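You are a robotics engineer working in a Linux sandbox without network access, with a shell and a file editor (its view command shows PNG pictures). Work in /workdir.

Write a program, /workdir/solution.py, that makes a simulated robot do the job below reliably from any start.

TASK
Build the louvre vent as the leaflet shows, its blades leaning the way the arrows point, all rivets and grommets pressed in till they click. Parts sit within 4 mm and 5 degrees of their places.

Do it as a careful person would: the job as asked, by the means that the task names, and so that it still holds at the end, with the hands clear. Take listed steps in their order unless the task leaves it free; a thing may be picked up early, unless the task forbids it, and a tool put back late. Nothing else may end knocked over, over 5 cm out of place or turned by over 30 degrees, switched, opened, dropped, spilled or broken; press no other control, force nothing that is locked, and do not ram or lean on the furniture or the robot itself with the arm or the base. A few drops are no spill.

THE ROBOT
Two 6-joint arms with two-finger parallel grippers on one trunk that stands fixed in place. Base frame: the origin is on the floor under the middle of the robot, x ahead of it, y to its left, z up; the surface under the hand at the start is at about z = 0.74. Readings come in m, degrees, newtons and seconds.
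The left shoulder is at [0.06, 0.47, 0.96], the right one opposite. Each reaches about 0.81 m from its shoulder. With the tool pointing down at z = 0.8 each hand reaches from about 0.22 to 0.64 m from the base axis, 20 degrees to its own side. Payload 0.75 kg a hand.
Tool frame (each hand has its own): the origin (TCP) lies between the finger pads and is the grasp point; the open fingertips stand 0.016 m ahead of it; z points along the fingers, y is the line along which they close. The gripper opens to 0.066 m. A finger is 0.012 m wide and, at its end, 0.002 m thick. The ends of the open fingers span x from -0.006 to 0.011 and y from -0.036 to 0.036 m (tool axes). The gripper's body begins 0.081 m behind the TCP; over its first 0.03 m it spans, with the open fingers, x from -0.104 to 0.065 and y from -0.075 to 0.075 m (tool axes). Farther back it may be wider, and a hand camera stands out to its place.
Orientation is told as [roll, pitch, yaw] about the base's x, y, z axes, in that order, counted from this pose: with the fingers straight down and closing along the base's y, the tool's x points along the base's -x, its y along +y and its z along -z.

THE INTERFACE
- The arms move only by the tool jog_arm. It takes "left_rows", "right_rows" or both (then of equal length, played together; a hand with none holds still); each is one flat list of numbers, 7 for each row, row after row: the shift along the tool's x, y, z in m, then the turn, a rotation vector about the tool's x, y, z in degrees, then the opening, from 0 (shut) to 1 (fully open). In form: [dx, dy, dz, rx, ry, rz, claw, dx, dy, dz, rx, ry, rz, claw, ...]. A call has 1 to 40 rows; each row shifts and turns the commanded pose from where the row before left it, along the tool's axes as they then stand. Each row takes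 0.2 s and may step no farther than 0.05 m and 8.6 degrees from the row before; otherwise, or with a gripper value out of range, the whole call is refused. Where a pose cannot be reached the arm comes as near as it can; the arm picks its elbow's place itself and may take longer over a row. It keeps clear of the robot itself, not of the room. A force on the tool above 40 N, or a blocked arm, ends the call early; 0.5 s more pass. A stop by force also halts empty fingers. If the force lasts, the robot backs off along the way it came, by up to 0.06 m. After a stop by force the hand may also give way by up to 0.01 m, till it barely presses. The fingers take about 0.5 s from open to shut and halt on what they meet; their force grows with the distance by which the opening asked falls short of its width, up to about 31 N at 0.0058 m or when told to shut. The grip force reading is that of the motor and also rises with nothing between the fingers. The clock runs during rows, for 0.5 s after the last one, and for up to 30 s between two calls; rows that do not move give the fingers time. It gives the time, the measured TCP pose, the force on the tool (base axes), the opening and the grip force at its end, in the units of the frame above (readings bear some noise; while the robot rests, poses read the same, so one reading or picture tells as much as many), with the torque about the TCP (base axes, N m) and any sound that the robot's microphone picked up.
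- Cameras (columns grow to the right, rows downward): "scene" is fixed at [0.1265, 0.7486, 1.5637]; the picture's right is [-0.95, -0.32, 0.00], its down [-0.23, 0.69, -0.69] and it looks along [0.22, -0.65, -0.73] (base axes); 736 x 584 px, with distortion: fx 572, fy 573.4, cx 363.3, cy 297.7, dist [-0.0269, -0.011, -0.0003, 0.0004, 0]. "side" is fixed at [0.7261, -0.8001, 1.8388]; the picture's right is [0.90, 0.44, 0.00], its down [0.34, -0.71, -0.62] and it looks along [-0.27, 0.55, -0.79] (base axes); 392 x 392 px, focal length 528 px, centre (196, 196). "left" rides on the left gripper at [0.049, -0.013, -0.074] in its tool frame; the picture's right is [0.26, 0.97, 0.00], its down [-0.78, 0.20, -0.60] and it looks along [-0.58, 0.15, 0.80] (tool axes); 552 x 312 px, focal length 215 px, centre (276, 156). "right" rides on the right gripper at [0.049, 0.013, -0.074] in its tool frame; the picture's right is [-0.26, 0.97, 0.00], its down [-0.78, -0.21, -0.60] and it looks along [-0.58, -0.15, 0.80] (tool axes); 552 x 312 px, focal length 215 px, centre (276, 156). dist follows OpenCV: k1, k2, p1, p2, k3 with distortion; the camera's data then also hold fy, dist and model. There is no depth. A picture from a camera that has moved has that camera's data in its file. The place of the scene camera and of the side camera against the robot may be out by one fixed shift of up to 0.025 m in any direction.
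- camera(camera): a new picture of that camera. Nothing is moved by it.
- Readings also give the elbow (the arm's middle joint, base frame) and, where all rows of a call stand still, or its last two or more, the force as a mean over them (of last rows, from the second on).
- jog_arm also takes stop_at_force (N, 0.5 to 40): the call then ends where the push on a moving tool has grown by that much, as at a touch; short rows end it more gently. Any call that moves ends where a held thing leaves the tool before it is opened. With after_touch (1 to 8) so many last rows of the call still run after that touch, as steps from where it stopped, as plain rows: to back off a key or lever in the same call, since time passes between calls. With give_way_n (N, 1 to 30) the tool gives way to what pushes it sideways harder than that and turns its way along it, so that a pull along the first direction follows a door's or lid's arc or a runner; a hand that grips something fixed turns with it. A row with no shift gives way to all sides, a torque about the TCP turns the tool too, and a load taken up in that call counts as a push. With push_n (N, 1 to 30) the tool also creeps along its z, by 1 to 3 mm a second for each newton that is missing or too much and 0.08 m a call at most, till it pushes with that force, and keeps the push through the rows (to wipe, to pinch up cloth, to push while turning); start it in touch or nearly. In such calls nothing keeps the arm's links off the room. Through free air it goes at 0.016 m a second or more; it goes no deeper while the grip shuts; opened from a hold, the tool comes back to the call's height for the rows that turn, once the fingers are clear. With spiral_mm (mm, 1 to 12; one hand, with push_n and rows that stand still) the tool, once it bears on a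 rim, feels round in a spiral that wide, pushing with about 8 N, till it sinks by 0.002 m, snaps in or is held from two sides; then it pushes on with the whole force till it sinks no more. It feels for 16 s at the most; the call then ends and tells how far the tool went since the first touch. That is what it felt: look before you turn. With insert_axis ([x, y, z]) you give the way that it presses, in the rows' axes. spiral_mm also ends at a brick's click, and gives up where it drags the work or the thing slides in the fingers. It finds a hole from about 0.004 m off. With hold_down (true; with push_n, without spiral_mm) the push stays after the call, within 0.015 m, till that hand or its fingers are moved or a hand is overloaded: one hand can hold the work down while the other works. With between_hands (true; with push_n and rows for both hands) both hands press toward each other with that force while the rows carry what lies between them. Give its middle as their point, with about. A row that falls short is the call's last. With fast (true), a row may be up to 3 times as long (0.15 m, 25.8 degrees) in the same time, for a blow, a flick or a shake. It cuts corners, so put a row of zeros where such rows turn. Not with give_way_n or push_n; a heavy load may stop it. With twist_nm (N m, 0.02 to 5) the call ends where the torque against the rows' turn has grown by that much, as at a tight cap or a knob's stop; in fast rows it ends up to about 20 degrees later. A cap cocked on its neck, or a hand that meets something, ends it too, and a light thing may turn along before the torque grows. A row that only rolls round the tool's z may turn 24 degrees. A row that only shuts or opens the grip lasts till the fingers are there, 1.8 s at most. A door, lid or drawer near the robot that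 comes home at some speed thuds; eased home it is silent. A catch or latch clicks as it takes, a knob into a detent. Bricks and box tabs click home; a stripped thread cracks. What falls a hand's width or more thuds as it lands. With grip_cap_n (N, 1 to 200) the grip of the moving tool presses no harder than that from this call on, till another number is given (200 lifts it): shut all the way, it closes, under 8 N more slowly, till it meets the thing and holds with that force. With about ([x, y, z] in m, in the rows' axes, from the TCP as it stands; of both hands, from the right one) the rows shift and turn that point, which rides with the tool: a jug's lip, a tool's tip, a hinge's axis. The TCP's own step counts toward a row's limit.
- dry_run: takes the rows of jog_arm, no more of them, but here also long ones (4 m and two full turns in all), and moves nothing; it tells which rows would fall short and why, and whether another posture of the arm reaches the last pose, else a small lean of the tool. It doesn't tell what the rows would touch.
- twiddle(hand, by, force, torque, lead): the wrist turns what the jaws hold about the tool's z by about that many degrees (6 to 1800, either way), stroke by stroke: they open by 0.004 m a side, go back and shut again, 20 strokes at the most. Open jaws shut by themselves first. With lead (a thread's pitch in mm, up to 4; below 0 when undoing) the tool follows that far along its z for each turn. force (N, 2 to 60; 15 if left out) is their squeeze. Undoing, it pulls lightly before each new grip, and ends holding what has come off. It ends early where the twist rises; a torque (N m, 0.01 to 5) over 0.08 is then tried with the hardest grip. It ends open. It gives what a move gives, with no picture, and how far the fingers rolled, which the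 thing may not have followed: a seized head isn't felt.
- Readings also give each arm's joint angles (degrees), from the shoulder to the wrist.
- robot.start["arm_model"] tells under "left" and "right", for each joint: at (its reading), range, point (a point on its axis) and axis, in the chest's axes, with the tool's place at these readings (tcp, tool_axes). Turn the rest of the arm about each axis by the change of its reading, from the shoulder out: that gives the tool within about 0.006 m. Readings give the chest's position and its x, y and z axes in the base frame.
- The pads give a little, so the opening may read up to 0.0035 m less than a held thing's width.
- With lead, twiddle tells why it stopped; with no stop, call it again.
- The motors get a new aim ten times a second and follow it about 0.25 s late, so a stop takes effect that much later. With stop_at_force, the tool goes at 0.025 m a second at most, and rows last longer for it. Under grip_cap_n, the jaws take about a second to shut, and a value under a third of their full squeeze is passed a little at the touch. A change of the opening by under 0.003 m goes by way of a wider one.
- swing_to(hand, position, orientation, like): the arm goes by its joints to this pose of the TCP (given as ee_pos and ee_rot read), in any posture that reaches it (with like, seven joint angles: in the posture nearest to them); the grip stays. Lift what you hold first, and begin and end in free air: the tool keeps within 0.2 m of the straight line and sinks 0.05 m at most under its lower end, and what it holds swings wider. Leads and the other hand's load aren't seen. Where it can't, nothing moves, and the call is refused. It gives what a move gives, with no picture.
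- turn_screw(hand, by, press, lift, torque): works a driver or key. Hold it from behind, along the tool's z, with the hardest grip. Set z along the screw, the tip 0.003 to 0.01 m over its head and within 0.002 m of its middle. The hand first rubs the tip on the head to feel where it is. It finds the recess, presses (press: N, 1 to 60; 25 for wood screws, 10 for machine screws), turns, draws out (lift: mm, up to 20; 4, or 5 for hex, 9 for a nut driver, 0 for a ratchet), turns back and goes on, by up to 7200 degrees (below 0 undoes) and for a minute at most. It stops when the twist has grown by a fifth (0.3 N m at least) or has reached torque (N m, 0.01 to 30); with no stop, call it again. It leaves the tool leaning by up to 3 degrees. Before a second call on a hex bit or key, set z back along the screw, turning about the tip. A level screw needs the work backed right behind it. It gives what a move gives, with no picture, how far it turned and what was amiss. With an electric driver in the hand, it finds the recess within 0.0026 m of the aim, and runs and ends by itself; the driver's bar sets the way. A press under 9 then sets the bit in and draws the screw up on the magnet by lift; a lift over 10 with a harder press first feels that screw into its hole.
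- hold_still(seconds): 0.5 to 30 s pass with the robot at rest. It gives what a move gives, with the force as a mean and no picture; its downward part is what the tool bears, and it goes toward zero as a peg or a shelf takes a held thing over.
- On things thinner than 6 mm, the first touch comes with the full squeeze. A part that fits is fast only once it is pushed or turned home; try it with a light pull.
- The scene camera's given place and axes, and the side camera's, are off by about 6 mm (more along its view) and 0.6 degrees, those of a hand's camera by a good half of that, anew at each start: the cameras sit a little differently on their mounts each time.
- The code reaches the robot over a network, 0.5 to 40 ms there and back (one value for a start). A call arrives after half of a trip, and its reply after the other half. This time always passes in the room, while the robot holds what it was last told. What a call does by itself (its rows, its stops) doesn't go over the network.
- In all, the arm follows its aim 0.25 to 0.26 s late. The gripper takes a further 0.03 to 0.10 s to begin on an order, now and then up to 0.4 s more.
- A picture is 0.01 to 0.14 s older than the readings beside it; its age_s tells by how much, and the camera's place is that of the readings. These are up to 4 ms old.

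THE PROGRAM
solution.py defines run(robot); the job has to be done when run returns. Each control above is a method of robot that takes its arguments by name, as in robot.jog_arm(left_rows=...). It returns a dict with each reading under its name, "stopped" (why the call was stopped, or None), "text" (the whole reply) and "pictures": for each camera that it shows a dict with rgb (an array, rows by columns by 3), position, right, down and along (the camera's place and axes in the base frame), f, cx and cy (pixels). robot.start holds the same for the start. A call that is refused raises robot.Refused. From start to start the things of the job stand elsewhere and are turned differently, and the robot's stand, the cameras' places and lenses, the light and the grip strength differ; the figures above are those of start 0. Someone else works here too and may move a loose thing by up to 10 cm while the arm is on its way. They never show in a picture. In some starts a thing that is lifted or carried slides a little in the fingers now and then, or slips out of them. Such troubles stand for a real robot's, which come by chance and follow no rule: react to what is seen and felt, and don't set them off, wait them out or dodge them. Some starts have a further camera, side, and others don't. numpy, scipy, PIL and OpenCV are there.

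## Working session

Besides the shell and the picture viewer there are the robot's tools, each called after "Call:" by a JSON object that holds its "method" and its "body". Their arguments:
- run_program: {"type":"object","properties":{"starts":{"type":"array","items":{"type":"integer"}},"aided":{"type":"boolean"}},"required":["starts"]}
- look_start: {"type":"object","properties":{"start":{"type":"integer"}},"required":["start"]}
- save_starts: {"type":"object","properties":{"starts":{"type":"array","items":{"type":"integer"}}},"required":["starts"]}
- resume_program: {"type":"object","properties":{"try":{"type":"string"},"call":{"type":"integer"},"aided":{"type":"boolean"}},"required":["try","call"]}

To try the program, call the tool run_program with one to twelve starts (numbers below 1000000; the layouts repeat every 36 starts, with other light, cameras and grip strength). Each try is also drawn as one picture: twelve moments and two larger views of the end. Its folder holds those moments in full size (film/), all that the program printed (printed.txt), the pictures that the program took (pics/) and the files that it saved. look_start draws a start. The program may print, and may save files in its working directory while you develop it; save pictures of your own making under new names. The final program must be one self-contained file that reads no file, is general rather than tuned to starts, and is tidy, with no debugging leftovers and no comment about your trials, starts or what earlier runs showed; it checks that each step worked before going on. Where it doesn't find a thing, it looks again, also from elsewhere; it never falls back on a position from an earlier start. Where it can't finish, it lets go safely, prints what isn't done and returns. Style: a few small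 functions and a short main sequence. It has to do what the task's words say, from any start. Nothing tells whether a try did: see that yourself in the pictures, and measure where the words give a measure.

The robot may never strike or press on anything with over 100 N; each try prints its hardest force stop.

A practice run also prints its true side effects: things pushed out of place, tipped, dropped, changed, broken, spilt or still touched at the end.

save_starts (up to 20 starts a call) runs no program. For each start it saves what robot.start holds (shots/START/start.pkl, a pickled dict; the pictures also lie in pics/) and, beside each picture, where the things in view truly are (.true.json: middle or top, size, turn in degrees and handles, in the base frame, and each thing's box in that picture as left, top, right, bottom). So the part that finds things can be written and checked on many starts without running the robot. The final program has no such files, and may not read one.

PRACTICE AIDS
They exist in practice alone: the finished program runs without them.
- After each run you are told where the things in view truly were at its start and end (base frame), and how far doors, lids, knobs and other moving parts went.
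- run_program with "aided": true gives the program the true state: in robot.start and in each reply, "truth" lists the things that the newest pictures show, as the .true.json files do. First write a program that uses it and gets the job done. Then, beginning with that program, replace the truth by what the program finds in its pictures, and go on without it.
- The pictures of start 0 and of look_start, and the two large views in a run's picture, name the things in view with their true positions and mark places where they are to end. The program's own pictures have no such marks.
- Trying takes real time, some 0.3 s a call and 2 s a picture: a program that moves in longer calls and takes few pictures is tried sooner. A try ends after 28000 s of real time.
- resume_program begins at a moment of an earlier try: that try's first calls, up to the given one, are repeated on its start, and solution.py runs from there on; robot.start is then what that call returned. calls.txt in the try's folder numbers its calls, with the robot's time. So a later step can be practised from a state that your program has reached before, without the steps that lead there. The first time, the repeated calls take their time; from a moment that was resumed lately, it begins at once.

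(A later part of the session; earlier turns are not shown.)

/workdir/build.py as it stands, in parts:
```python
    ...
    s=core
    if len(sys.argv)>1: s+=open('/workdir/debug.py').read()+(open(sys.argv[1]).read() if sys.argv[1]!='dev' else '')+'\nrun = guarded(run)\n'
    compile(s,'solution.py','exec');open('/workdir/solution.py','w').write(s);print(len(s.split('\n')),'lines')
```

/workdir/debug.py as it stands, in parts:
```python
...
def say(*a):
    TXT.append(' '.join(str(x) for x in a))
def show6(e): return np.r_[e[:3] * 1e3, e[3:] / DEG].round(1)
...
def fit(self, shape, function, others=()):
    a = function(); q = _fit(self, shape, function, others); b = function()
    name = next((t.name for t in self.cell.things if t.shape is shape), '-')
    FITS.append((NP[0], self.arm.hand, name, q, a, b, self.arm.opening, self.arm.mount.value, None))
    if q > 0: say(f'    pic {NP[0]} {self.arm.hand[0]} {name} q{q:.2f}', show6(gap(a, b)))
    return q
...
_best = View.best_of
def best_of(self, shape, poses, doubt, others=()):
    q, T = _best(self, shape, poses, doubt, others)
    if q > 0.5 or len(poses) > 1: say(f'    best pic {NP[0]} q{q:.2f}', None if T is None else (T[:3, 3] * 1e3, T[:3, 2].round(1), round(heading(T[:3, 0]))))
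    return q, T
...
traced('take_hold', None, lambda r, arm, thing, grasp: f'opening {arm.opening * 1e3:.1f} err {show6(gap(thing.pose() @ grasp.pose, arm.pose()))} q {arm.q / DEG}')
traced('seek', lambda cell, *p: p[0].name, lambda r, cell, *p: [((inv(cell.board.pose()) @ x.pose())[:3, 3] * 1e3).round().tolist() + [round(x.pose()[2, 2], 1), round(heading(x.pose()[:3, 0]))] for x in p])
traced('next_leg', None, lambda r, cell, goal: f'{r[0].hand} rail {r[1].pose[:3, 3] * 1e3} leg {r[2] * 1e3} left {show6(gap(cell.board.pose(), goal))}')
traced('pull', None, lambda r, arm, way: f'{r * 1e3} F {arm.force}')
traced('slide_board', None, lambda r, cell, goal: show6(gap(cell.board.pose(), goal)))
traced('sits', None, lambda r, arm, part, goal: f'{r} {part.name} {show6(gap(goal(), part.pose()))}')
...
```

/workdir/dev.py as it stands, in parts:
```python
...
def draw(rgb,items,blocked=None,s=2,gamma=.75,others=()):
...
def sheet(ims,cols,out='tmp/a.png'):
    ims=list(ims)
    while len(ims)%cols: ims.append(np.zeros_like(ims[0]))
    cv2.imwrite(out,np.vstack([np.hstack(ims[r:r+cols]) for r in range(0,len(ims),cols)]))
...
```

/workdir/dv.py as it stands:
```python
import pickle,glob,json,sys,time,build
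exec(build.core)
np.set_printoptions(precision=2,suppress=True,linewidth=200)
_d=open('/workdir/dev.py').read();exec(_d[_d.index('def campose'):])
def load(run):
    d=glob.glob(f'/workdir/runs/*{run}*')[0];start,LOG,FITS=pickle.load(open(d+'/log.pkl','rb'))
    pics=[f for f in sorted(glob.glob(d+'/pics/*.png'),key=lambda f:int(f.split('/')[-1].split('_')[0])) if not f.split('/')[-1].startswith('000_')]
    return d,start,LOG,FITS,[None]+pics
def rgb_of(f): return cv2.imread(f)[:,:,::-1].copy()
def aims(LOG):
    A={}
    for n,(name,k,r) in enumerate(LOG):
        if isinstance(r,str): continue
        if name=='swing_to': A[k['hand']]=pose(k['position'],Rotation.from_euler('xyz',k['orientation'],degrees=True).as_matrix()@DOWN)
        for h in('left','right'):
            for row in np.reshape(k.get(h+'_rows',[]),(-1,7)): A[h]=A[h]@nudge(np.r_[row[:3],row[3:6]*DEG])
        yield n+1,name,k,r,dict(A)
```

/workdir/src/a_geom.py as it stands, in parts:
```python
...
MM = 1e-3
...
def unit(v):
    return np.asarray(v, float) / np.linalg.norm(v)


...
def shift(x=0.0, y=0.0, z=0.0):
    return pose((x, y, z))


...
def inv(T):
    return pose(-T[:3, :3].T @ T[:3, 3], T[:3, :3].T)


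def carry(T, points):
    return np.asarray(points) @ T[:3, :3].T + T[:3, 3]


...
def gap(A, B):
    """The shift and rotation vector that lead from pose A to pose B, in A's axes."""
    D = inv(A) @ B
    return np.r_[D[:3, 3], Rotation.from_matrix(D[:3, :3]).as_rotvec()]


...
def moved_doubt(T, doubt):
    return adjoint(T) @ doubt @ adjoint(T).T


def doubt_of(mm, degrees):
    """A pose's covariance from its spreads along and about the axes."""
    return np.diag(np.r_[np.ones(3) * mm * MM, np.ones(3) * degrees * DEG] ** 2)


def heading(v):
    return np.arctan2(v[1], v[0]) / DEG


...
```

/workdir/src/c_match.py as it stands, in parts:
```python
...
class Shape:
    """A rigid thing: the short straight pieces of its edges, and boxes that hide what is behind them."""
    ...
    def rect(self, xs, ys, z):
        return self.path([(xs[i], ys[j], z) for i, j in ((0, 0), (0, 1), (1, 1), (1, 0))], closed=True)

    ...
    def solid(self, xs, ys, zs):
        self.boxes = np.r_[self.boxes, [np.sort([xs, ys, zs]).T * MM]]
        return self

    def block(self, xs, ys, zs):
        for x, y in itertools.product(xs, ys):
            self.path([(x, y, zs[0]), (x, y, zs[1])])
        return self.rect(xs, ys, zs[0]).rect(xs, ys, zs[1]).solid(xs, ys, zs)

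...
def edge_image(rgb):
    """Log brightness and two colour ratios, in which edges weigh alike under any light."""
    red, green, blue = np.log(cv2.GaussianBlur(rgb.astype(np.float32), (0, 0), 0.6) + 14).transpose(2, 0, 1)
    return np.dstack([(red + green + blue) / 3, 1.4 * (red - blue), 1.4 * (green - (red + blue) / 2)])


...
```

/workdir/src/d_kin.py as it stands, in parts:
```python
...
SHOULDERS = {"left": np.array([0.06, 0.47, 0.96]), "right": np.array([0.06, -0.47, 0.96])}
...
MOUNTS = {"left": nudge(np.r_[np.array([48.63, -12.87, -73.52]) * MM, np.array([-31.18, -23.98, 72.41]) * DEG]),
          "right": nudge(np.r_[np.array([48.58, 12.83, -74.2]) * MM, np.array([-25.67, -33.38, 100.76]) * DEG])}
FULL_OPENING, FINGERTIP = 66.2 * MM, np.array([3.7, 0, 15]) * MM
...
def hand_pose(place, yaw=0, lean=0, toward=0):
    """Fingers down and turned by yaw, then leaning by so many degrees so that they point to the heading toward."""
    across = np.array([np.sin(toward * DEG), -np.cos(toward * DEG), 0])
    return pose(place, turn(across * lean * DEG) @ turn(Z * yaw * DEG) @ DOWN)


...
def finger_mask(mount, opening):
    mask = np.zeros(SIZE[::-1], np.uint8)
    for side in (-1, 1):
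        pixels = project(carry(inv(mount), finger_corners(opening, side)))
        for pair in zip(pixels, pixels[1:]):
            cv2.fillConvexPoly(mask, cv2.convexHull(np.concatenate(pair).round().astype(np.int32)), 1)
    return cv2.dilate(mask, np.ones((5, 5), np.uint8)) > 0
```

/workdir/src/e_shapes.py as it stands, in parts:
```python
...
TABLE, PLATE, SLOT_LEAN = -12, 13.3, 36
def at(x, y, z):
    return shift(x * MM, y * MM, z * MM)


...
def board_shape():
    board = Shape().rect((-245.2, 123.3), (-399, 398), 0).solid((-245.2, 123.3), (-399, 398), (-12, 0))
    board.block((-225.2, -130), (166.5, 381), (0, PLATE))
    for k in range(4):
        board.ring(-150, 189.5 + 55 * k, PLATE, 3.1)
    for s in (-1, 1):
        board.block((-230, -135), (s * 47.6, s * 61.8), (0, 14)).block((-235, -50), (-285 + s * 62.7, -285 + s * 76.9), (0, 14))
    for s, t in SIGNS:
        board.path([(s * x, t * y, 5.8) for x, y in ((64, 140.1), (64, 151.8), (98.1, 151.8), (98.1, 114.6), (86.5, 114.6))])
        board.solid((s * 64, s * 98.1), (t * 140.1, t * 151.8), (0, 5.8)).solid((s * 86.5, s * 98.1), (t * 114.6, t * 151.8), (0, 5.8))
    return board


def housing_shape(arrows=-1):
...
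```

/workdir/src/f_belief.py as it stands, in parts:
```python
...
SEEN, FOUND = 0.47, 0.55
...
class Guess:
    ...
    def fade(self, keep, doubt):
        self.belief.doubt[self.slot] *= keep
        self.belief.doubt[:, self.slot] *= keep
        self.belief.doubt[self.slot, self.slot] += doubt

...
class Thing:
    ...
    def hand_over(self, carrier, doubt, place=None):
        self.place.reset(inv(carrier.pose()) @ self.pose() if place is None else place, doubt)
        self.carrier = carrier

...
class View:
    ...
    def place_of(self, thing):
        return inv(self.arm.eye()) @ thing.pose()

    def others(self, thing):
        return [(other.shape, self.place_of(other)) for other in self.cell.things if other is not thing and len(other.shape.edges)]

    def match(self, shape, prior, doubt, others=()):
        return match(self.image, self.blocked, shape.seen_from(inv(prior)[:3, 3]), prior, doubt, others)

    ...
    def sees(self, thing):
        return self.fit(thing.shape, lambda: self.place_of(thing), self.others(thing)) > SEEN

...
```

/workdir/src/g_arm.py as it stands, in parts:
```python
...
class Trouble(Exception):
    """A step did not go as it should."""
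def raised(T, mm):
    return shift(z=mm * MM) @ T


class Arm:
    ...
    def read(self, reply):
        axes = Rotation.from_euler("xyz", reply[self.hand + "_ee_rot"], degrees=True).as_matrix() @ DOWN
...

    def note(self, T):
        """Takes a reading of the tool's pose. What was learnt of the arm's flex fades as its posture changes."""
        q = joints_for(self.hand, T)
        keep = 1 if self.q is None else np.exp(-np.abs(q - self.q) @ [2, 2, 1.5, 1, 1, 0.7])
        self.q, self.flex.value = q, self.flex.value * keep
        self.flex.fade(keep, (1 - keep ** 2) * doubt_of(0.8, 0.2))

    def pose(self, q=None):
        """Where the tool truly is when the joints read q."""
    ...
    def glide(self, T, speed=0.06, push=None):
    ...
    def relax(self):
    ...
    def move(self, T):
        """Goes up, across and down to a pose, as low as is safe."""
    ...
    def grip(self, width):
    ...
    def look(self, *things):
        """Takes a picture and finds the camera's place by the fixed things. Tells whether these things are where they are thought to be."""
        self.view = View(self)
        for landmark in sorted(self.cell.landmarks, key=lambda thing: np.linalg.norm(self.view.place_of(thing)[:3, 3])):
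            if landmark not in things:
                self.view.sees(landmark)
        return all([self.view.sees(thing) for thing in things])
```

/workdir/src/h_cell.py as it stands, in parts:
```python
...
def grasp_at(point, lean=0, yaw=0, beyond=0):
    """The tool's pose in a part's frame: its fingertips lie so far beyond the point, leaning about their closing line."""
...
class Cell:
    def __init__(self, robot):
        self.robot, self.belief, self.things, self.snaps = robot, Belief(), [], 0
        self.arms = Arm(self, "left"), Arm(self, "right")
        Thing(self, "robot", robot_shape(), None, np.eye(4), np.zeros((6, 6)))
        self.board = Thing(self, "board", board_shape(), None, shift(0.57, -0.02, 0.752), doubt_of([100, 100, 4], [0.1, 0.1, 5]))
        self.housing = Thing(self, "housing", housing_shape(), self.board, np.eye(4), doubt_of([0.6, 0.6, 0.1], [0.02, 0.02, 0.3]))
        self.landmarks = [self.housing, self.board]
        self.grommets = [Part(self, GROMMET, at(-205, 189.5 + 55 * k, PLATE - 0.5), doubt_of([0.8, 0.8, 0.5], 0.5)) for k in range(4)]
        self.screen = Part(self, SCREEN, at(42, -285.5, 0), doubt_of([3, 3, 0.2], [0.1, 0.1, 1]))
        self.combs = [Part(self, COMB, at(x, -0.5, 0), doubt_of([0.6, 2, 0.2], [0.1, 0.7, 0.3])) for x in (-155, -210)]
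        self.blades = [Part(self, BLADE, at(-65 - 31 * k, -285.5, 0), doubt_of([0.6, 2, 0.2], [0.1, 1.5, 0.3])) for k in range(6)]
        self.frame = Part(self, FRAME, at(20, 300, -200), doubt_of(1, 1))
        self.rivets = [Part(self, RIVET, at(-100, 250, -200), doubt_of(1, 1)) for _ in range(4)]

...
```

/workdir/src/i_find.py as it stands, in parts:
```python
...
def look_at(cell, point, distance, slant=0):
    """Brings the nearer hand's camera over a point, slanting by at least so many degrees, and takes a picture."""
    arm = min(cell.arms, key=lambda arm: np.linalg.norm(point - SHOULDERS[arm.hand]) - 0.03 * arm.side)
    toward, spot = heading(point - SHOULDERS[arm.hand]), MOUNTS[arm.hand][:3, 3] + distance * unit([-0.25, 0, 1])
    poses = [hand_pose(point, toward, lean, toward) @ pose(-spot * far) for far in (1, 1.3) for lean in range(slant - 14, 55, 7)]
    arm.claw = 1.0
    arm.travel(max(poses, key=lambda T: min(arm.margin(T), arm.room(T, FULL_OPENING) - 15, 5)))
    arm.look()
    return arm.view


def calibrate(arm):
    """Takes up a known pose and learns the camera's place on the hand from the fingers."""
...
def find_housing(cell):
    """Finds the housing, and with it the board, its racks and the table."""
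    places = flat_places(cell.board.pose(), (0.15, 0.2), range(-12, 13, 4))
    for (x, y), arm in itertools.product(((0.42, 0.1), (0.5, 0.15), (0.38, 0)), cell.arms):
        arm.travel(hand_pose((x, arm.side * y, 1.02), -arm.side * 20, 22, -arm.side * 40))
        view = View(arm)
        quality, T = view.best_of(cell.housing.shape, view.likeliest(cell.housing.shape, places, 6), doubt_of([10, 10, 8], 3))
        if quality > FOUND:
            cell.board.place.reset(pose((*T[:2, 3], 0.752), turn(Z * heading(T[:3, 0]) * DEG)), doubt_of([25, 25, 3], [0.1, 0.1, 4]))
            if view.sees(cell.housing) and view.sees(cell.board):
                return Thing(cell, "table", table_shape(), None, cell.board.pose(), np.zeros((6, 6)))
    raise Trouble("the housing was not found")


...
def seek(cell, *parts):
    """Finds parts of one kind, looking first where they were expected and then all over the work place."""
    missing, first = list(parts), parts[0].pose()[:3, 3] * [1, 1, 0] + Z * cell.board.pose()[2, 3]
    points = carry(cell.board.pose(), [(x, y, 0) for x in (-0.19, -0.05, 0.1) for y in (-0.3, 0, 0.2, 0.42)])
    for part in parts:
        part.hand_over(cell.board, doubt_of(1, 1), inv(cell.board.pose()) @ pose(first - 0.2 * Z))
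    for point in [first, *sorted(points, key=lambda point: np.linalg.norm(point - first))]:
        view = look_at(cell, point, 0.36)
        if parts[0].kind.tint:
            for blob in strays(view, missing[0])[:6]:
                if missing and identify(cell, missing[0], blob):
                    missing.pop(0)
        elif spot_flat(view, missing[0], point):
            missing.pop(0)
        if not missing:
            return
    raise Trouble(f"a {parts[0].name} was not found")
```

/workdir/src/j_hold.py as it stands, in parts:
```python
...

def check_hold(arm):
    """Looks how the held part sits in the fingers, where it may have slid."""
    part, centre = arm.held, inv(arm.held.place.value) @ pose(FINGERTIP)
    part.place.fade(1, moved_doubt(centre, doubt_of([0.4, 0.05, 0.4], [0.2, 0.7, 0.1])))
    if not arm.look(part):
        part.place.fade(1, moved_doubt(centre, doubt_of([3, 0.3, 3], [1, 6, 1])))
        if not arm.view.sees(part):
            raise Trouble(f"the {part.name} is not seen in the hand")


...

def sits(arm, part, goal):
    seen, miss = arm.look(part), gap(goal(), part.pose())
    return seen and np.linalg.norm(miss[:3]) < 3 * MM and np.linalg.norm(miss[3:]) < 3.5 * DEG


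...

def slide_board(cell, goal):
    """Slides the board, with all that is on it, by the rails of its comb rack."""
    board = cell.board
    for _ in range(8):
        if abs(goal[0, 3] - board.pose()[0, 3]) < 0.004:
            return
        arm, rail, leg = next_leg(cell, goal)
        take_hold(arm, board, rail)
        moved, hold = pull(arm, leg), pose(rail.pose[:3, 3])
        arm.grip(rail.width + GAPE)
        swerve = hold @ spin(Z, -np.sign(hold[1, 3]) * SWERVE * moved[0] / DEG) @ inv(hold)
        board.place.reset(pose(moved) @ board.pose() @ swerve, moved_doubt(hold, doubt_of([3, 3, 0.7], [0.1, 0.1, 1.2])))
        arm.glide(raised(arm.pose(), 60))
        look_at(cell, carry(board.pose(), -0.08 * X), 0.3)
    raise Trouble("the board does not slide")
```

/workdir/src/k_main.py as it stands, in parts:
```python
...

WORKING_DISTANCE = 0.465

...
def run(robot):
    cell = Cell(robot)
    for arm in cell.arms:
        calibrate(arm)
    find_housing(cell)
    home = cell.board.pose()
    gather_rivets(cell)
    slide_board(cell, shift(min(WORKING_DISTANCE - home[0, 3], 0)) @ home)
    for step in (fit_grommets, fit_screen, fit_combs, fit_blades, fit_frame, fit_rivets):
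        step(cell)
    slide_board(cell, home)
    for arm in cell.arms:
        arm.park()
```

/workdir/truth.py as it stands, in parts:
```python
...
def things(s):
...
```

View /workdir/tmp/a.png

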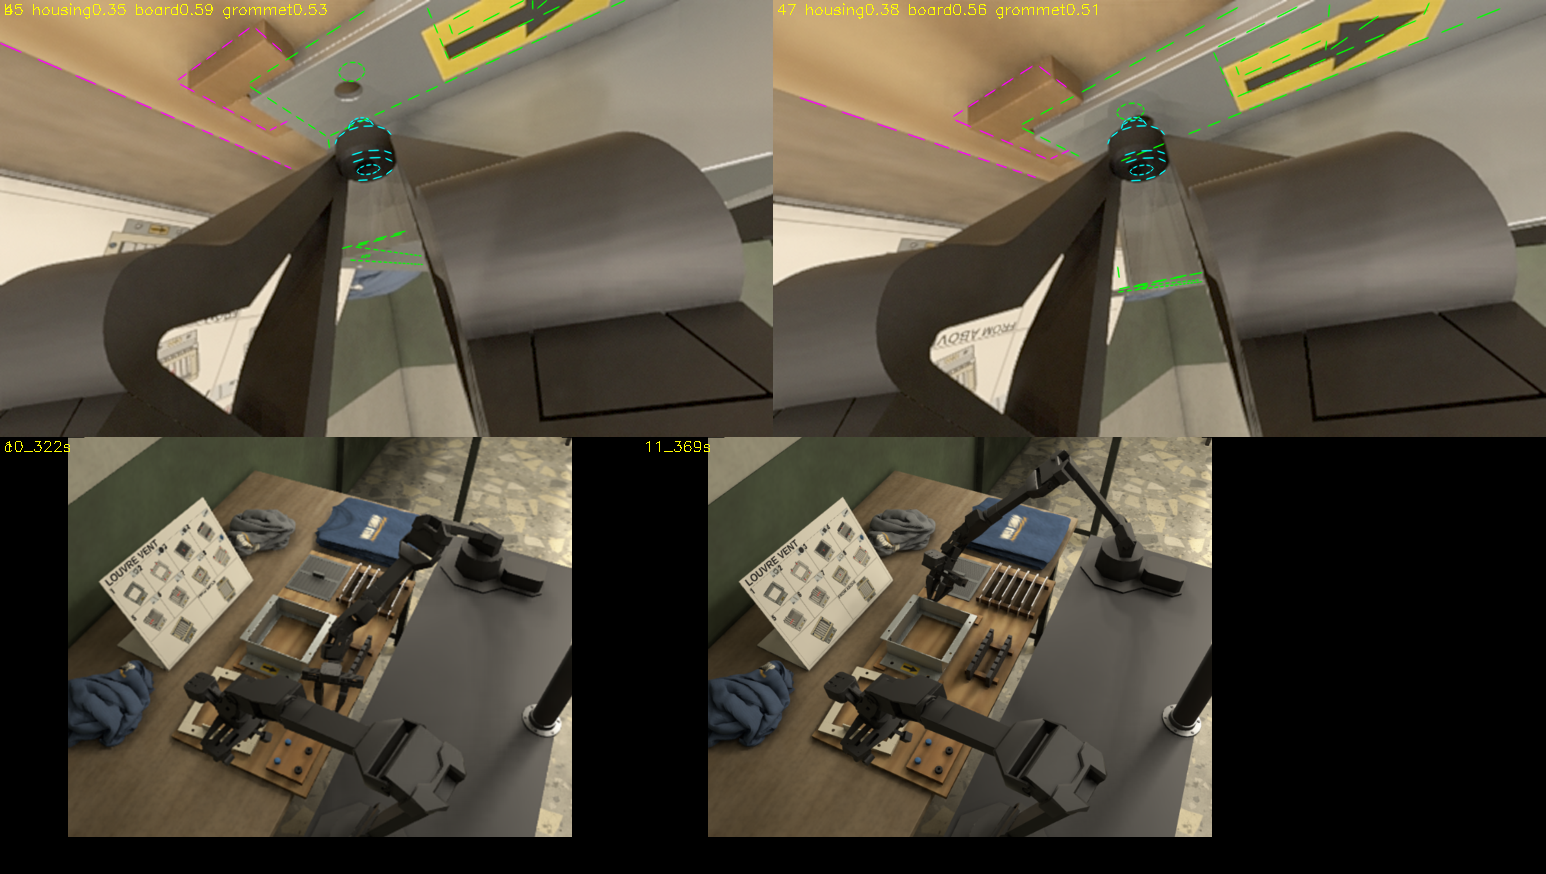

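```bash
cd /workdir && grep -e "pic 3[4-9] " -e "pic 4[0-7] " -e "pic [345] " runs/010*/log.txt | cut -c1-100; for d in runs/006* runs/009*; do echo $d $(stat -c %y $d/solution.py | cut -c12-19) $(stat -c %y $d/printed.txt | cut -c12-19) $(tail -1 $d/calls.txt); done; grep -o -e "board q0.[0-9]" -e "housing q0.[0-9]" runs/010*/log.txt | sort | uniq -c
```

```text
    best pic 3 q0.70 (array([528.5, -29.3, 753.9]), array([-0., -0.,  1.]), -2)
    pic 3 l housing q0.70 [-0.1 -0.   1.6  1.5 -1.7  0. ]
    pic 3 l board q0.60 [-0.5  0.3  0.8 -0.   0.  -0.3]
    pic 4 l board q0.57 [ 6.   1.7 -2.9  0.5 -0.2  0.2]
    pic 4 l housing q0.69 [-5.2 -0.8  4.5 -0.4 -0.  -0.2]
    best pic 4 q0.75 (array([547.7, 235. , 751.6]), array([ 0., -0.,  1.]), 96)
    pic 4 l frame q0.75 [ 0.  -0.   0.1  0.1 -0.1 -0. ]
    pic 5 l board q0.70 [-1.1 -0.4 -1.1 -0.   0.1  0.2]
    pic 5 l housing q0.71 [-0.  -0.4  0.2  0.  -0.1 -0.1]
    pic 34 l housing q0.68 [ 0.   0.3  1.1  0.  -0.1  0.1]
    pic 34 l board q0.69 [ 0.5 -0.4 -0.3 -0.  -0.   0. ]
    pic 35 l housing q0.68 [-0.7  0.   0.3  0.   0.  -0. ]
    pic 35 l board q0.70 [ 0.3 -0.4 -0.1  0.  -0.1 -0.1]
    pic 36 l board q0.66 [ 2.5 -1.9 -0.6 -0.   0.  -0.4]
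    pic 36 l housing q0.76 [ 0.2  0.4  0.4  0.  -0.   0.1]
    pic 37 r housing q0.66 [ 5.3 16.8  7.1  0.7 -1.7  2.7]
    pic 37 r board q0.66 [ 5.1 -3.5 -4.6 -0.7  0.4 -0.4]
    pic 38 r housing q0.69 [-0.3  0.8  0.6  0.1  0.1 -0. ]
    pic 38 r board q0.63 [ 0.8 -0.6 -0.5 -0.1 -0.   0.1]
    pic 39 l board q0.69 [ 0.4  0.8 -0.6 -0.1 -0.   0.1]
    pic 39 l housing q0.75 [0.5 0.4 0.5 0.1 0.  0.1]
    pic 40 r housing q0.67 [-0.9  0.6 -0.5  0.1  0.5 -0.1]
    pic 40 r board q0.69 [ 0.8 -1.1 -1.5 -0.2  0.1  0.1]
    pic 41 r housing q0.68 [ 0.2  0.4  0.7  0.  -0.  -0. ]
    pic 41 r board q0.63 [ 0.  -0.4 -0.3 -0.1 -0.   0. ]
    pic 42 l board q0.68 [ 0.   1.  -0.2 -0.1 -0.1 -0. ]
    pic 42 l housing q0.76 [0.3 0.  0.3 0.  0.  0. ]
    pic 43 r board q0.68 [ 0.1  2.3 -1.6  0.1  0.1  0. ]
    pic 43 r grommet q0.65 [ 0.7  0.3 -0.3 -0.   0.1 -0. ]
    pic 44 r board q0.49 [ 0.4 -0.2 -0.4  0.1 -0.  -0.1]
    pic 44 r grommet q0.65 [ 0.5  0.6  0.4 -0.1  0.1 -0. ]
    pic 45 r housing q0.35 [0. 0. 0. 0. 0. 0.]
    pic 45 r board q0.59 [ 4.7 -0.3  1.5  0.3 -0.2 -0.1]
    pic 45 r grommet q0.53 [-0.3 -0.5  1.4 -0.3 -0.1 -0. ]
    pic 46 r housing q0.38 [0. 0. 0. 0. 0. 0.]
    pic 46 r board q0.54 [ 1.1 -0.6  0.8  0.2  0.1 -0. ]
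    pic 46 r grommet q0.54 [ 0.  -0.6  0.3 -0.1  0.1  0. ]
    pic 47 r housing q0.38 [0. 0. 0. 0. 0. 0.]
    pic 47 r board q0.56 [ 0.5 -0.3  0.7  0.1  0.1 -0. ]
    pic 47 r grommet q0.51 [ 0.  -0.5  0.2 -0.1 -0.1 -0. ]
runs/006_start15 23:38:30 23:38:31 102 78.6 s camera
runs/006_start18 23:38:31 23:38:33 102 86.2 s camera
runs/006_start21 23:38:31 23:38:33 102 79.2 s camera
runs/006_start7 23:38:30 23:38:32 102 77.7 s camera
runs/009_start15 00:18:39 00:23:59 113 141.2 s camera
      1 board q0.4
     13 board q0.5
     29 board q0.6
      6 board q0.7
      5 housing q0.3
      3 housing q0.4
      2 housing q0.5
     17 housing q0.6
      7 housing q0.7
```

```bash
cd /workdir && export OMP_NUM_THREADS=1 && cat > t14.py <<'E'
exec(open('dv.py').read())
d,start,LOG,FITS,pics=load('010');H=housing_shape();B=board_shape();ims=[]
for n in (45,47):
    F=[f for f in FITS if f[0]==n];h=F[0];rgb=rgb_of(pics[n]);bl=finger_mask(h[7],h[6]);im=edge_image(rgb);prior=h[4]
    tip=inv(prior)@inv(h[7])
    for mm,dg in((.8,.2),(2,.5),(4,1),(6,2)):
        T,_,q=match(im,bl,H,prior,moved_doubt(tip,doubt_of(mm,dg)),[(B,prior)])
        print(n,mm,round(q,2),(gap(inv(prior)@inv(h[7]),inv(T)@inv(h[7]))*[1e3,1e3,1e3,57,57,57]).round(1))
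    ims.append(draw(rgb,[(H,T),(B,T)],bl,s=2.6,gamma=.8)[:480])
sheet(ims,1)
for n,(name,k,r) in enumerate(LOG):
    if name!='camera' and n in(162,163,170,171,172): print(n,r['right_joint angles'])
E
python3 t14.py
```

```text
45 0.8 0.34 [-0.9 -0.2 -0.1  0.  -0.  -0.1]
45 2 0.63 [ 5.2  3.1  0.2  0.   0.4 -0.7]
45 4 0.64 [ 5.2  3.5  0.2  0.3  0.5 -0.7]
45 6 0.65 [ 5.2  3.9  0.2  0.8  0.5 -0.9]
47 0.8 0.38 [-0.4  0.2  0.4 -0.  -0.  -0. ]
47 2 0.64 [ 4.5 -1.9  0.5 -0.  -0.1 -0.5]
47 4 0.65 [ 4.4 -1.7  0.9  0.6 -0.1 -0.4]
47 6 0.64 [ 4.4 -1.6  1.   0.8 -0.2 -0.4]
163 [64.7, 56.3, 0.0, 57.9, 38.8, 39.4, -66.2]
170 [64.7, 57.8, 0.0, 57.5, 38.6, 39.5, -65.5]
171 [23.6, 39.6, 0.0, 90.8, 56.0, 35.8, -95.3]
```

```bash
cd /workdir && python3 - <<'E'
def sub(f,a,b):
    s=open(f).read();assert a in s,(f,a);open(f,'w').write(s.replace(a,b))
sub('src/g_arm.py','''        keep = 1 if self.q is None else np.exp(-np.abs(q - self.q) @ [2, 2, 1.5, 1, 1, 0.7])
        self.q, self.flex.value = q, self.flex.value * keep
        self.flex.fade(keep, (1 - keep ** 2) * doubt_of(0.8, 0.2))
''','''        keep = 1 if self.q is None else np.exp(-np.abs(q - self.q) @ [2, 2, 1.5, 1, 1, 0.7])
        self.q, self.flex.value = q, self.flex.value * keep
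        self.flex.fade(keep, (1 - keep ** 2) * doubt_of(0.7, 0.2) + (1 - keep) ** 3 * doubt_of(2.5, 0.5))
''')
sub('src/g_arm.py','''        for landmark in sorted(self.cell.landmarks, key=lambda thing: np.linalg.norm(self.view.place_of(thing)[:3, 3])):
            if landmark not in things:
                self.view.sees(landmark)
''','''        self.view.locate()
''')
sub('src/f_belief.py','''    def best_of(''','''    def locate(self):
        """Learns where the camera is from all the landmarks at once."""
        board, whole = self.cell.board, Shape()
        whole.edges = np.concatenate([carry(inv(board.pose()) @ thing.pose(), thing.shape.edges) for thing in self.cell.landmarks])
        return self.fit(whole, lambda: self.place_of(board), self.others(None)) > SEEN

    def best_of(''')
sub('src/e_shapes.py',"Shape().rect((-245.2, 123.3), (-399, 398), 0).solid((-245.2, 123.3), (-399, 398), (-12, 0))","Shape().block((-245.2, 123.3), (-399, 398), (TABLE, 0))")
sub('src/i_find.py','''    toward, spot = heading(point - SHOULDERS[arm.hand]), MOUNTS[arm.hand][:3, 3] + distance * unit([-0.25, 0, 1])
    poses = [hand_pose(point, toward, lean, toward) @ pose(-spot * far) for far in (1, 1.3) for lean in range(slant - 14, 55, 7)]
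''','''    spot = MOUNTS[arm.hand][:3, 3] + distance * unit([-0.25, 0, 1])
    poses = [hand_pose(point, toward, lean, toward) @ pose(-spot * far)
             for far in (1, 1.3) for lean in range(slant - 14, 55, 7) for toward in (0, heading(point - SHOULDERS[arm.hand]))]
''')
sub('src/i_find.py',"if view.sees(cell.housing) and view.sees(cell.board):","if view.locate():")
sub('src/i_find.py',"for x in (-0.19, -0.05, 0.1) for y in (-0.3, 0, 0.2, 0.42)])","for x in (-0.21, -0.08, 0.08) for y in (-0.28, 0.05, 0.36)])")
sub('src/h_cell.py',"at(-100, 250, -200)","at(-180, 280, -200)")
sub('src/j_hold.py','''def check_hold(arm):
    """Looks how the held part sits in the fingers, where it may have slid."""
    part, centre = arm.held, inv(arm.held.place.value) @ pose(FINGERTIP)
    part.place.fade(1, moved_doubt(centre, doubt_of([0.4, 0.05, 0.4], [0.2, 0.7, 0.1])))
    if not arm.look(part):
''','''def check_hold(arm, seat):
    """Looks where the seat is and how the held part sits in the fingers, where it may have slid."""
    part, centre = arm.held, inv(arm.held.place.value) @ pose(FINGERTIP)
    part.place.fade(1, moved_doubt(centre, doubt_of([0.4, 0.05, 0.4], [0.2, 0.7, 0.1])))
    if not arm.look(seat.carrier):
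        arm.flex.fade(1, doubt_of(5, 1))
        if not arm.look(seat.carrier):
            raise Trouble(f"the {part.name}'s place is not seen")
    if not arm.view.sees(part):
''')
sub('src/j_hold.py',"check_hold(arm)\n","check_hold(arm, seat)\n")
sub('src/j_hold.py','''def slide_board(cell, goal):
    """Slides the board, with all that is on it, by the rails of its comb rack."""''','''def slide_board(cell, goal, within):
    """Slides the board, with all that is on it, by the rails of its comb rack, to within so many mm of a pose."""''')
sub('src/j_hold.py',"board.pose()[0, 3]) < 0.004:","board.pose()[0, 3]) < within * MM:")
sub('src/j_hold.py','''        arm.glide(raised(arm.pose(), 60))
        look_at(cell, carry(board.pose(), -0.08 * X), 0.3)
''','''        arm.glide(raised(arm.pose(), 50))
        arm.claw = 1.0
        arm.move(raised(board.pose() @ grasp_at((-120, rail.pose[1, 3] / MM, 0), 20), 170))
        arm.look(board)
''')
sub('src/j_hold.py','''def sits(arm, part, goal):
    seen, miss = arm.look(part), gap(goal(), part.pose())
''','''def sits(arm, part, goal):
    arm.look(part.carrier)
    seen, miss = arm.view.sees(part), gap(goal(), part.pose())
''')
sub('src/k_main.py',"0)) @ home)","0)) @ home, 9)")
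sub('src/k_main.py',"slide_board(cell, home)","slide_board(cell, home, 4)")
sub('src/k_main.py',"WORKING_DISTANCE = 0.465","WORKING_DISTANCE = 0.463")
sub('debug.py',"lambda r, cell, goal: show6(gap(cell.board.pose(), goal)))","lambda r, cell, goal, w: show6(gap(cell.board.pose(), goal)))")
sub('debug.py',"round(x.pose()[2, 2], 1)","round(float(x.pose()[2, 2]), 1)")
sub('debug.py',"if t.shape is shape), '-')","if t.shape is shape), 'all')")
E
cat > body.py <<'E'
def run(robot):
    cell = Cell(robot)
    for arm in cell.arms: calibrate(arm)
    find_housing(cell); home = cell.board.pose()
    y = round(home[1,3],2)
    def attempt(step):
        try: step(cell)
        except Trouble as e:
            say('FAILED', step.__name__, e)
            for arm in cell.arms:
                if arm.held: arm.relax(); arm.grip(40); arm.held.hand_over(cell.board, doubt_of(3,3)); arm.held=None; arm.glide(raised(arm.pose(),40))
    mode = {-0.03: 0, 0.02: 1, 0.07: 2, -0.13: 3}[min((-0.03,0.02,0.07,-0.13), key=lambda v: abs(v-y))]
    say('mode', mode)
    seek(cell, cell.frame)
    if mode == 1: attempt(gather_rivets)
    slide_board(cell, shift(min(WORKING_DISTANCE - home[0, 3], 0)) @ home, 9)
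    for step in {0: (fit_screen, fit_combs, fit_blades), 1: (fit_frame, fit_rivets), 2: (fit_screen, fit_combs, fit_blades), 3: (fit_grommets, fit_screen, fit_frame)}[mode]: attempt(step)
E
python3 - <<'E'
from truth import *
for s in range(36):
    T=things(s);c=[t for t in T if 'comb' in t['name']];c=max(c,key=lambda t:t['centre'][0])['centre'];x0,y0=c[0]+.155,c[1]
    f=[t for t in T if 'frame' in t['name']][0]
    print(s,f'({x0:.3f},{y0:.2f})',f"F{(f['centre'][0]-x0)*1e3:.0f},{(f['centre'][1]-y0)*1e3:.0f}/{(f['yaw']+90+180)%360-180:.0f}t{f['tilt']}",' '.join(f"{(t['centre'][0]-x0)*1e3:.0f},{(t['centre'][1]-y0)*1e3:.0f}"+(f"t{t['tilt']}" if t['tilt'] else '') for t in T if 'rivet' in t['name']))
E
python3 build.py body.py
```

```text
0 (0.525,0.02) F2,366/-19t0 -253,277 -119,171 12,199
1 (0.575,0.07) F8,250/-179t0 -49,390 -204,139 -254,178
2 (0.525,0.07) F53,361/-90t4 -96,346 -93,435 -71,289
3 (0.525,0.07) F10,285/0t0 -227,128 -218,388 -112,288t90
4 (0.525,0.07) F6,313/179t0 -191,437 -129,124 -236,414
5 (0.575,-0.03) F10,285/0t0 -251,374 -161,140 -238,191
6 (0.625,-0.03) F14,360/98t0 -110,179 -238,54 -225,416
7 (0.525,-0.03) F25,269/96t0 -113,317 -236,311 -205,413
8 (0.575,-0.13) F10,285/0t0 -186,404 -128,443 -122,381
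9 (0.525,-0.03) F-17,378/4t0 -200,444 -255,438 -221,114
10 (0.525,-0.03) F-5,350/-178t0 -249,52 122,194 -243,165
11 (0.525,-0.03) F10,285/0t0 -112,246t90 -108,414 -189,454t90
12 (0.575,0.02) F-1,255/178t0 -188,390 -187,122 -240,289
13 (0.525,-0.03) F26,334/0t4 -27,211 -82,163 -171,464t90
14 (0.525,-0.03) F-12,373/86t0 -251,313 -144,445 -20,188
15 (0.525,-0.03) F10,285/0t0 -162,145 -100,428 -200,147
16 (0.575,-0.03) F10,285/0t0 -209,155 -79,411 -128,131
17 (0.575,0.02) F10,285/0t0 -100,412 -156,396 -250,240
18 (0.525,-0.03) F10,285/0t0 -122,382 -243,124 -172,397
19 (0.575,-0.13) F5,382/-158t0 -215,122 35,209 72,215
20 (0.525,-0.03) F3,326/161t0 -243,419 -244,301 -7,160
21 (0.525,-0.03) F10,285/0t0 -256,351 -121,346 -76,407
22 (0.525,0.07) F8,369/119t0 -237,406 -64,166 45,196
23 (0.575,-0.08) F10,285/0t0 -188,118 -115,436 -221,406
24 (0.525,0.07) F10,285/0t0 -66,416 -179,390 -244,160
25 (0.525,-0.03) F38,367/-3t4 -86,227 -257,326 -173,448
26 (0.625,-0.03) F15,303/101t0 -166,497t90 -250,65 -128,437t180
27 (0.525,-0.03) F-1,327/-70t0 -235,410 -179,390 -249,178
28 (0.525,-0.03) F9,301/-175t0 -215,116 85,166 -77,164
29 (0.575,-0.03) F-5,345/-83t0 -244,227 -243,287 -127,143
30 (0.525,-0.03) F5,325/-169t0 -212,446t90 -162,133 -252,351
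31 (0.525,-0.03) F10,285/0t0 -213,450 -205,114 -241,335
32 (0.575,-0.08) F10,285/0t0 55,164 -121,441 -42,407
33 (0.575,0.02) F23,280/-87t0 -218,437 -188,146 -157,393
34 (0.525,-0.13) F11,297/-3t0 -223,473t90 -108,435 -206,134
35 (0.525,0.02) F23,291/1t0 -244,134 -147,429 -252,6
1346 lines
```

Call:
{"method": "run_program", "body": {"starts": [15,35,4,34]}}

```text
start 15: the program ran to its end; ended at 270 s after 150 calls; force stops 0; side effects: none; picture: runs/011_start15/film.png
truly, at the start (base frame, m): insect screen middle [0.567, -0.315, 0.761], turned -90.0 degrees; slotted blade comb middle [0.37, -0.03, 0.775], turned 0.0 degrees; slotted blade comb middle [0.315, -0.03, 0.775], turned 0.0 degrees; louvre blade middle [0.305, -0.315, 0.775], turned -90.0 degrees; louvre blade middle [0.336, -0.315, 0.775], turned -90.0 degrees; louvre blade middle [0.367, -0.315, 0.775], turned -90.0 degrees; louvre blade middle [0.398, -0.315, 0.775], turned -90.0 degrees; louvre blade middle [0.429, -0.315, 0.775], turned -90.0 degrees; louvre blade middle [0.46, -0.315, 0.775], turned -90.0 degrees; face frame middle [0.535, 0.255, 0.77], turned -90.0 degrees; push rivet middle [0.363, 0.115, 0.763], turned -44.0 degrees; rubber grommet middle [0.32, 0.325, 0.768], turned -90.0 degrees; push rivet middle [0.425, 0.398, 0.751], turned 91.0 degrees; rubber grommet middle [0.32, 0.27, 0.768], turned -90.0 degrees; push rivet middle [0.325, 0.117, 0.763], turned -30.0 degrees; rubber grommet middle [0.32, 0.215, 0.768], turned -90.0 degrees
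truly, at the end (base frame, m): insect screen middle [0.468, -0.034, 0.771], turned -91.0 degrees; slotted blade comb middle [0.314, -0.023, 0.775], turned -1.0 degrees; slotted blade comb middle [0.258, -0.047, 0.775], turned 0.0 degrees; louvre blade middle [0.246, -0.317, 0.775], turned -91.0 degrees; louvre blade middle [0.277, -0.317, 0.775], turned -91.0 degrees; louvre blade middle [0.308, -0.318, 0.775], turned -91.0 degrees; louvre blade middle [0.294, -0.099, 0.808], turned 165.0 degrees; louvre blade middle [0.292, -0.074, 0.807], turned 165.0 degrees; louvre blade middle [0.286, -0.049, 0.805], turned 165.0 degrees; face frame middle [0.483, 0.25, 0.77], turned -91.0 degrees; push rivet middle [0.307, 0.112, 0.763], turned -44.0 degrees; rubber grommet middle [0.267, 0.323, 0.768], turned -91.0 degrees; push rivet middle [0.425, 0.398, 0.751], turned 91.0 degrees; rubber grommet middle [0.266, 0.268, 0.768], turned -91.0 degrees; push rivet middle [0.269, 0.114, 0.763], turned -31.0 degrees; rubber grommet middle [0.266, 0.213, 0.768], turned -91.0 degrees
calls 150 pics 34 sim 269.6 cpu 28

start 35: the program ran to its end; ended at 462 s after 268 calls; force stops 0; side effects: none; picture: runs/011_start35/film.png
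truly, at the start (base frame, m): insect screen middle [0.567, -0.265, 0.761], turned -90.0 degrees; slotted blade comb middle [0.37, 0.02, 0.775], turned 0.0 degrees; slotted blade comb middle [0.315, 0.02, 0.775], turned 0.0 degrees; louvre blade middle [0.305, -0.265, 0.775], turned -90.0 degrees; louvre blade middle [0.336, -0.265, 0.775], turned -90.0 degrees; louvre blade middle [0.367, -0.265, 0.775], turned -90.0 degrees; louvre blade middle [0.398, -0.265, 0.775], turned -90.0 degrees; louvre blade middle [0.429, -0.265, 0.775], turned -90.0 degrees; louvre blade middle [0.46, -0.265, 0.775], turned -90.0 degrees; face frame middle [0.548, 0.311, 0.77], turned -89.0 degrees; push rivet middle [0.281, 0.154, 0.763], turned -10.0 degrees; rubber grommet middle [0.32, 0.375, 0.768], turned -90.0 degrees; push rivet middle [0.378, 0.449, 0.751], turned 127.0 degrees; rubber grommet middle [0.32, 0.32, 0.768], turned -90.0 degrees; push rivet middle [0.273, 0.026, 0.751], turned -114.0 degrees; rubber grommet middle [0.32, 0.265, 0.768], turned -90.0 degrees
truly, at the end (base frame, m): insect screen middle [0.506, -0.262, 0.761], turned -89.0 degrees; slotted blade comb middle [0.305, 0.022, 0.775], turned 0.0 degrees; slotted blade comb middle [0.25, 0.022, 0.775], turned 0.0 degrees; louvre blade middle [0.241, -0.264, 0.775], turned -90.0 degrees; louvre blade middle [0.272, -0.263, 0.775], turned -90.0 degrees; louvre blade middle [0.303, -0.263, 0.775], turned -90.0 degrees; louvre blade middle [0.334, -0.263, 0.775], turned -90.0 degrees; louvre blade middle [0.365, -0.263, 0.775], turned -90.0 degrees; louvre blade middle [0.396, -0.262, 0.775], turned -90.0 degrees; face frame middle [0.456, 0.022, 0.827], turned -90.0 degrees; push rivet middle [0.552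, -0.04, 0.825], turned 85.0 degrees; rubber grommet middle [0.253, 0.377, 0.768], turned -90.0 degrees; push rivet middle [0.308, 0.267, 0.765], turned 83.0 degrees; rubber grommet middle [0.253, 0.322, 0.768], turned -90.0 degrees; push rivet middle [0.308, 0.322, 0.765], turned -98.0 degrees; rubber grommet middle [0.254, 0.267, 0.768], turned -90.0 degrees
calls 268 pics 66 sim 461.9 cpu 62

start 4: the program ran to its end; ended at 224 s after 124 calls; force stops 0; side effects: none; picture: runs/011_start4/film.png
truly, at the start (base frame, m): insect screen middle [0.567, -0.215, 0.761], turned -90.0 degrees; slotted blade comb middle [0.37, 0.07, 0.775], turned 0.0 degrees; slotted blade comb middle [0.315, 0.07, 0.775], turned 0.0 degrees; louvre blade middle [0.305, -0.215, 0.775], turned -90.0 degrees; louvre blade middle [0.336, -0.215, 0.775], turned -90.0 degrees; louvre blade middle [0.367, -0.215, 0.775], turned -90.0 degrees; louvre blade middle [0.398, -0.215, 0.775], turned -90.0 degrees; louvre blade middle [0.429, -0.215, 0.775], turned -90.0 degrees; louvre blade middle [0.46, -0.215, 0.775], turned -90.0 degrees; face frame middle [0.531, 0.383, 0.77], turned 89.0 degrees; push rivet middle [0.334, 0.507, 0.751], turned 62.0 degrees; rubber grommet middle [0.32, 0.425, 0.768], turned -90.0 degrees; push rivet middle [0.396, 0.194, 0.763], turned -102.0 degrees; rubber grommet middle [0.32, 0.37, 0.768], turned -90.0 degrees; push rivet middle [0.289, 0.484, 0.751], turned 21.0 degrees; rubber grommet middle [0.32, 0.315, 0.768], turned -90.0 degrees
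truly, at the end (base frame, m): insect screen middle [0.289, 0.08, 0.808], turned -82.0 degrees; slotted blade comb middle [0.317, 0.071, 0.775], turned 1.0 degrees; slotted blade comb middle [0.262, 0.07, 0.775], turned 1.0 degrees; louvre blade middle [0.256, -0.215, 0.775], turned -89.0 degrees; louvre blade middle [0.289, -0.214, 0.775], turned -89.0 degrees; louvre blade middle [0.318, -0.214, 0.775], turned -89.0 degrees; louvre blade middle [0.349, -0.213, 0.775], turned -89.0 degrees; louvre blade middle [0.382, -0.212, 0.775], turned -89.0 degrees; louvre blade middle [0.291, 0.033, 0.81], turned 178.0 degrees; face frame middle [0.473, 0.387, 0.77], turned 89.0 degrees; push rivet middle [0.334, 0.507, 0.751], turned 62.0 degrees; rubber grommet middle [0.26, 0.426, 0.768], turned -89.0 degrees; push rivet middle [0.34, 0.196, 0.763], turned -101.0 degrees; rubber grommet middle [0.261, 0.371, 0.768], turned -89.0 degrees; push rivet middle [0.289, 0.484, 0.751], turned 21.0 degrees; rubber grommet middle [0.262, 0.316, 0.768], turned -89.0 degrees
calls 124 pics 26 sim 224.2 cpu 25

start 34: the program ran to its end; ended at 308 s after 176 calls; force stops 0; side effects: none; picture: runs/011_start34/film.png
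truly, at the start (base frame, m): insect screen middle [0.567, -0.415, 0.761], turned -90.0 degrees; slotted blade comb middle [0.37, -0.13, 0.775], turned 0.0 degrees; slotted blade comb middle [0.315, -0.13, 0.775], turned 0.0 degrees; louvre blade middle [0.305, -0.415, 0.775], turned -90.0 degrees; louvre blade middle [0.336, -0.415, 0.775], turned -90.0 degrees; louvre blade middle [0.367, -0.415, 0.775], turned -90.0 degrees; louvre blade middle [0.398, -0.415, 0.775], turned -90.0 degrees; louvre blade middle [0.429, -0.415, 0.775], turned -90.0 degrees; louvre blade middle [0.46, -0.415, 0.775], turned -90.0 degrees; face frame middle [0.536, 0.167, 0.77], turned -93.0 degrees; push rivet middle [0.302, 0.343, 0.747], turned 180.0 degrees; rubber grommet middle [0.32, 0.225, 0.768], turned -90.0 degrees; push rivet middle [0.417, 0.305, 0.751], turned -63.0 degrees; rubber grommet middle [0.32, 0.17, 0.768], turned -90.0 degrees; push rivet middle [0.319, 0.004, 0.763], turned 54.0 degrees; rubber grommet middle [0.32, 0.115, 0.768], turned -90.0 degrees
truly, at the end (base frame, m): insect screen middle [0.533, -0.404, 0.761], turned -87.0 degrees; slotted blade comb middle [0.322, -0.127, 0.775], turned 3.0 degrees; slotted blade comb middle [0.267, -0.129, 0.775], turned 3.0 degrees; louvre blade middle [0.27, -0.415, 0.775], turned -87.0 degrees; louvre blade middle [0.301, -0.413, 0.775], turned -87.0 degrees; louvre blade middle [0.332, -0.412, 0.775], turned -87.0 degrees; louvre blade middle [0.363, -0.411, 0.775], turned -87.0 degrees; louvre blade middle [0.394, -0.409, 0.775], turned -87.0 degrees; louvre blade middle [0.425, -0.408, 0.775], turned -87.0 degrees; face frame middle [0.477, -0.12, 0.823], turned 92.0 degrees; push rivet middle [0.302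, 0.343, 0.747], turned 180.0 degrees; rubber grommet middle [0.257, 0.226, 0.768], turned -88.0 degrees; rubber grommet middle [0.526, 0.005, 0.764], turned -14.0 degrees; push rivet middle [0.265, 0.005, 0.763], turned 56.0 degrees; rubber grommet middle [0.427, -0.244, 0.764], turned -102.0 degrees; push rivet middle [0.697, -0.135, 0.748], turned 67.0 degrees
calls 176 pics 38 sim 308.0 cpu 35
```

```bash
cd /workdir && cat > lg.sh <<'E'
#!/bin/bash
# lg.sh run : short log
grep -v -e "all q0.[5-9]" -e "board q0.[5-9]" -e "housing q0.[5-9]" -e "^    best" -e "^seek \[" -e "^next_leg" -e "^take_hold" -e "^pull" runs/*$1/log.txt | sed 's/  */ /g; s/\[ /[/g; s/-0\. /0 /g; s/\. / /g' | cut -c1-170
E
chmod +x lg.sh; ./lg.sh 011_start15 | head -150
```

```text
mode 0
 pic 4 l frame q0.76 [0.1 0 -0.2 -0.1 0.2 0 ]
seek -> [call 9 t17] [[11.0, 285.0, -3.0, 1.0, 179]]
slide_board -> [call 60 t121] [-5.7 -2.1 -0.3 0 -0.1 -0.6]
next_move -> [call 60 t121] screen right cost 1.7 lean 15>15 from [42 -285.5 0 ] to [0 0 4.] final True
 pic 14 r screen q0.72 [0.1 1.5 -2.3 -0.2 -0.1 0.4]
 pic 15 r screen q0.70 [-0.1 0.1 -0.3 -0.1 -0.1 0 ]
TROUBLE [call 71 t140] check_hold the screen's place is not seen
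FAILED fit_screen the screen's place is not seen
TROUBLE [call 74 t145] next_move no hand can bring the comb to its place
FAILED fit_combs no hand can bring the comb to its place
next_move -> [call 74 t145] blade right cost 4.7 lean 0>36 from [-65 -285.5 0 ] to [-182.5 -1.5 25.5] final True
 pic 18 r blade q0.66 [0.5 0 0.2 0 0.3 0.3]
 pic 19 r blade q0.71 [0.1 -0.2 0.1 0 -0.1 0 ]
 pic 20 r blade q0.64 [0.1 0.1 -0.1 0.1 0 0.2]
 pic 21 r blade q0.64 [-0.4 0.2 -0.2 0.3 0.5 -0.1]
 in [-0.2 0 38.9 0 0 0.3] > [-1.2 -0.4 30.5 0.1 0.4 0.3] push 0.0 F [-3.2 -4.1 4.2]
 in [-1.2 -0.4 30.5 0.1 0.4 0.3] > [-6.7 -1.7 13 0.1 0.8 0.9] push 0.0 F [-6.6 -8.3 11.5]
 pic 22 r blade q0.62 [-0.3 0 -0.2 0 -0.1 -0.1]
 in [0.9 0.3 39 0 -0.3 -0.3] > [-2.4 1.2 31.3 0.2 0.2 -0.3] push 0.0 F [-3.7 -4.8 5.1]
 in [-2.4 1.2 31.3 0.2 0.2 -0.3] > [-6 -0.3 13.7 0.2 0.8 0.4] push 0.0 F [-4.5 -6.4 11.3]
 pic 23 r blade q0.64 [-0.1 0 -0.2 0 -0.1 -0.1]
 in [-1.3 0.5 39 0.2 0.1 0.2] > [0 -0.9 28.8 -0.1 0.1 -0.1] push 0.0 F [-2.8 -3.7 1.5]
 in [0 -0.9 28.8 -0.1 0.1 -0.1] > [-3.4 -1.5 9.4 -0.1 0.3 0.5] push 0.0 F [-4.2 -4.6 4.4]
 pic 24 r blade q0.48 [-1.6 0.2 0.6 0.5 1.3 -0.6]
sits -> [call 105 t196] True blade [-1 0.2 0.9 0.5 1.3 -0.5]
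next_move -> [call 105 t196] blade right cost 4.5 lean 0>36 from [-96 -285.5 0 ] to [-182.5 -25.5 25.5] final True
 pic 25 r blade q0.67 [0.9 0 0.3 0 0.2 0.3]
 pic 26 r blade q0.70 [0.1 -0.1 0.2 0 0 0.1]
 pic 27 r blade q0.67 [-0.4 0 -0.2 0.1 0.4 0.2]
 pic 28 r blade q0.66 [-0.4 0 0 -0.1 0.6 0.1]
 in [-1.1 0.6 39.4 0.2 -0.1 0.4] > [-2.3 -0.3 29.9 0 0.2 0.5] push 0.0 F [-4 -2.8 3.4]
 in [-2.3 -0.3 29.9 0 0.2 0.5] > [-2.7 -2 9.8 -0.2 0.4 0.8] push 0.0 F [-4.3 -3 4.6]
 pic 29 r blade q0.59 [-2.5 0.1 -1 0.5 1.3 -1 ]
sits -> [call 128 t234] True blade [-1.9 0.2 -0.8 0.4 1.3 -0.8]
next_move -> [call 128 t234] blade right cost 4.4 lean 0>36 from [-127 -285.5 0 ] to [-182.5 -49.5 25.5] final True
 pic 30 r blade q0.67 [0.6 0.1 0.3 0 0.2 0.2]
 pic 31 r blade q0.68 [-0.1 0.1 0.1 0 0 0 ]
 pic 32 r blade q0.67 [0.7 0 0.1 -0.1 0.5 0.3]
 pic 33 r blade q0.67 [-0.1 0.2 -0.1 0.3 0.2 -0.1]
 in [-0.6 0.8 39.3 0.2 0.2 0.2] > [-1.7 0.5 30.6 0.1 0.3 0.3] push 0.0 F [-3.1 -4.1 4 ]
 in [-1.7 0.5 30.6 0.1 0.3 0.3] > [-2.5 -1.2 10.4 -0.2 0.4 0.5] push 0.0 F [-4.1 -2.3 4.2]
 pic 34 r blade q0.45 [0 0 0 0 0 0.]
sits -> [call 150 t270] False blade [0 0 0 0 0 0.]
TROUBLE [call 150 t270] put the blade does not sit in its place
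FAILED fit_blades the blade does not sit in its place
```

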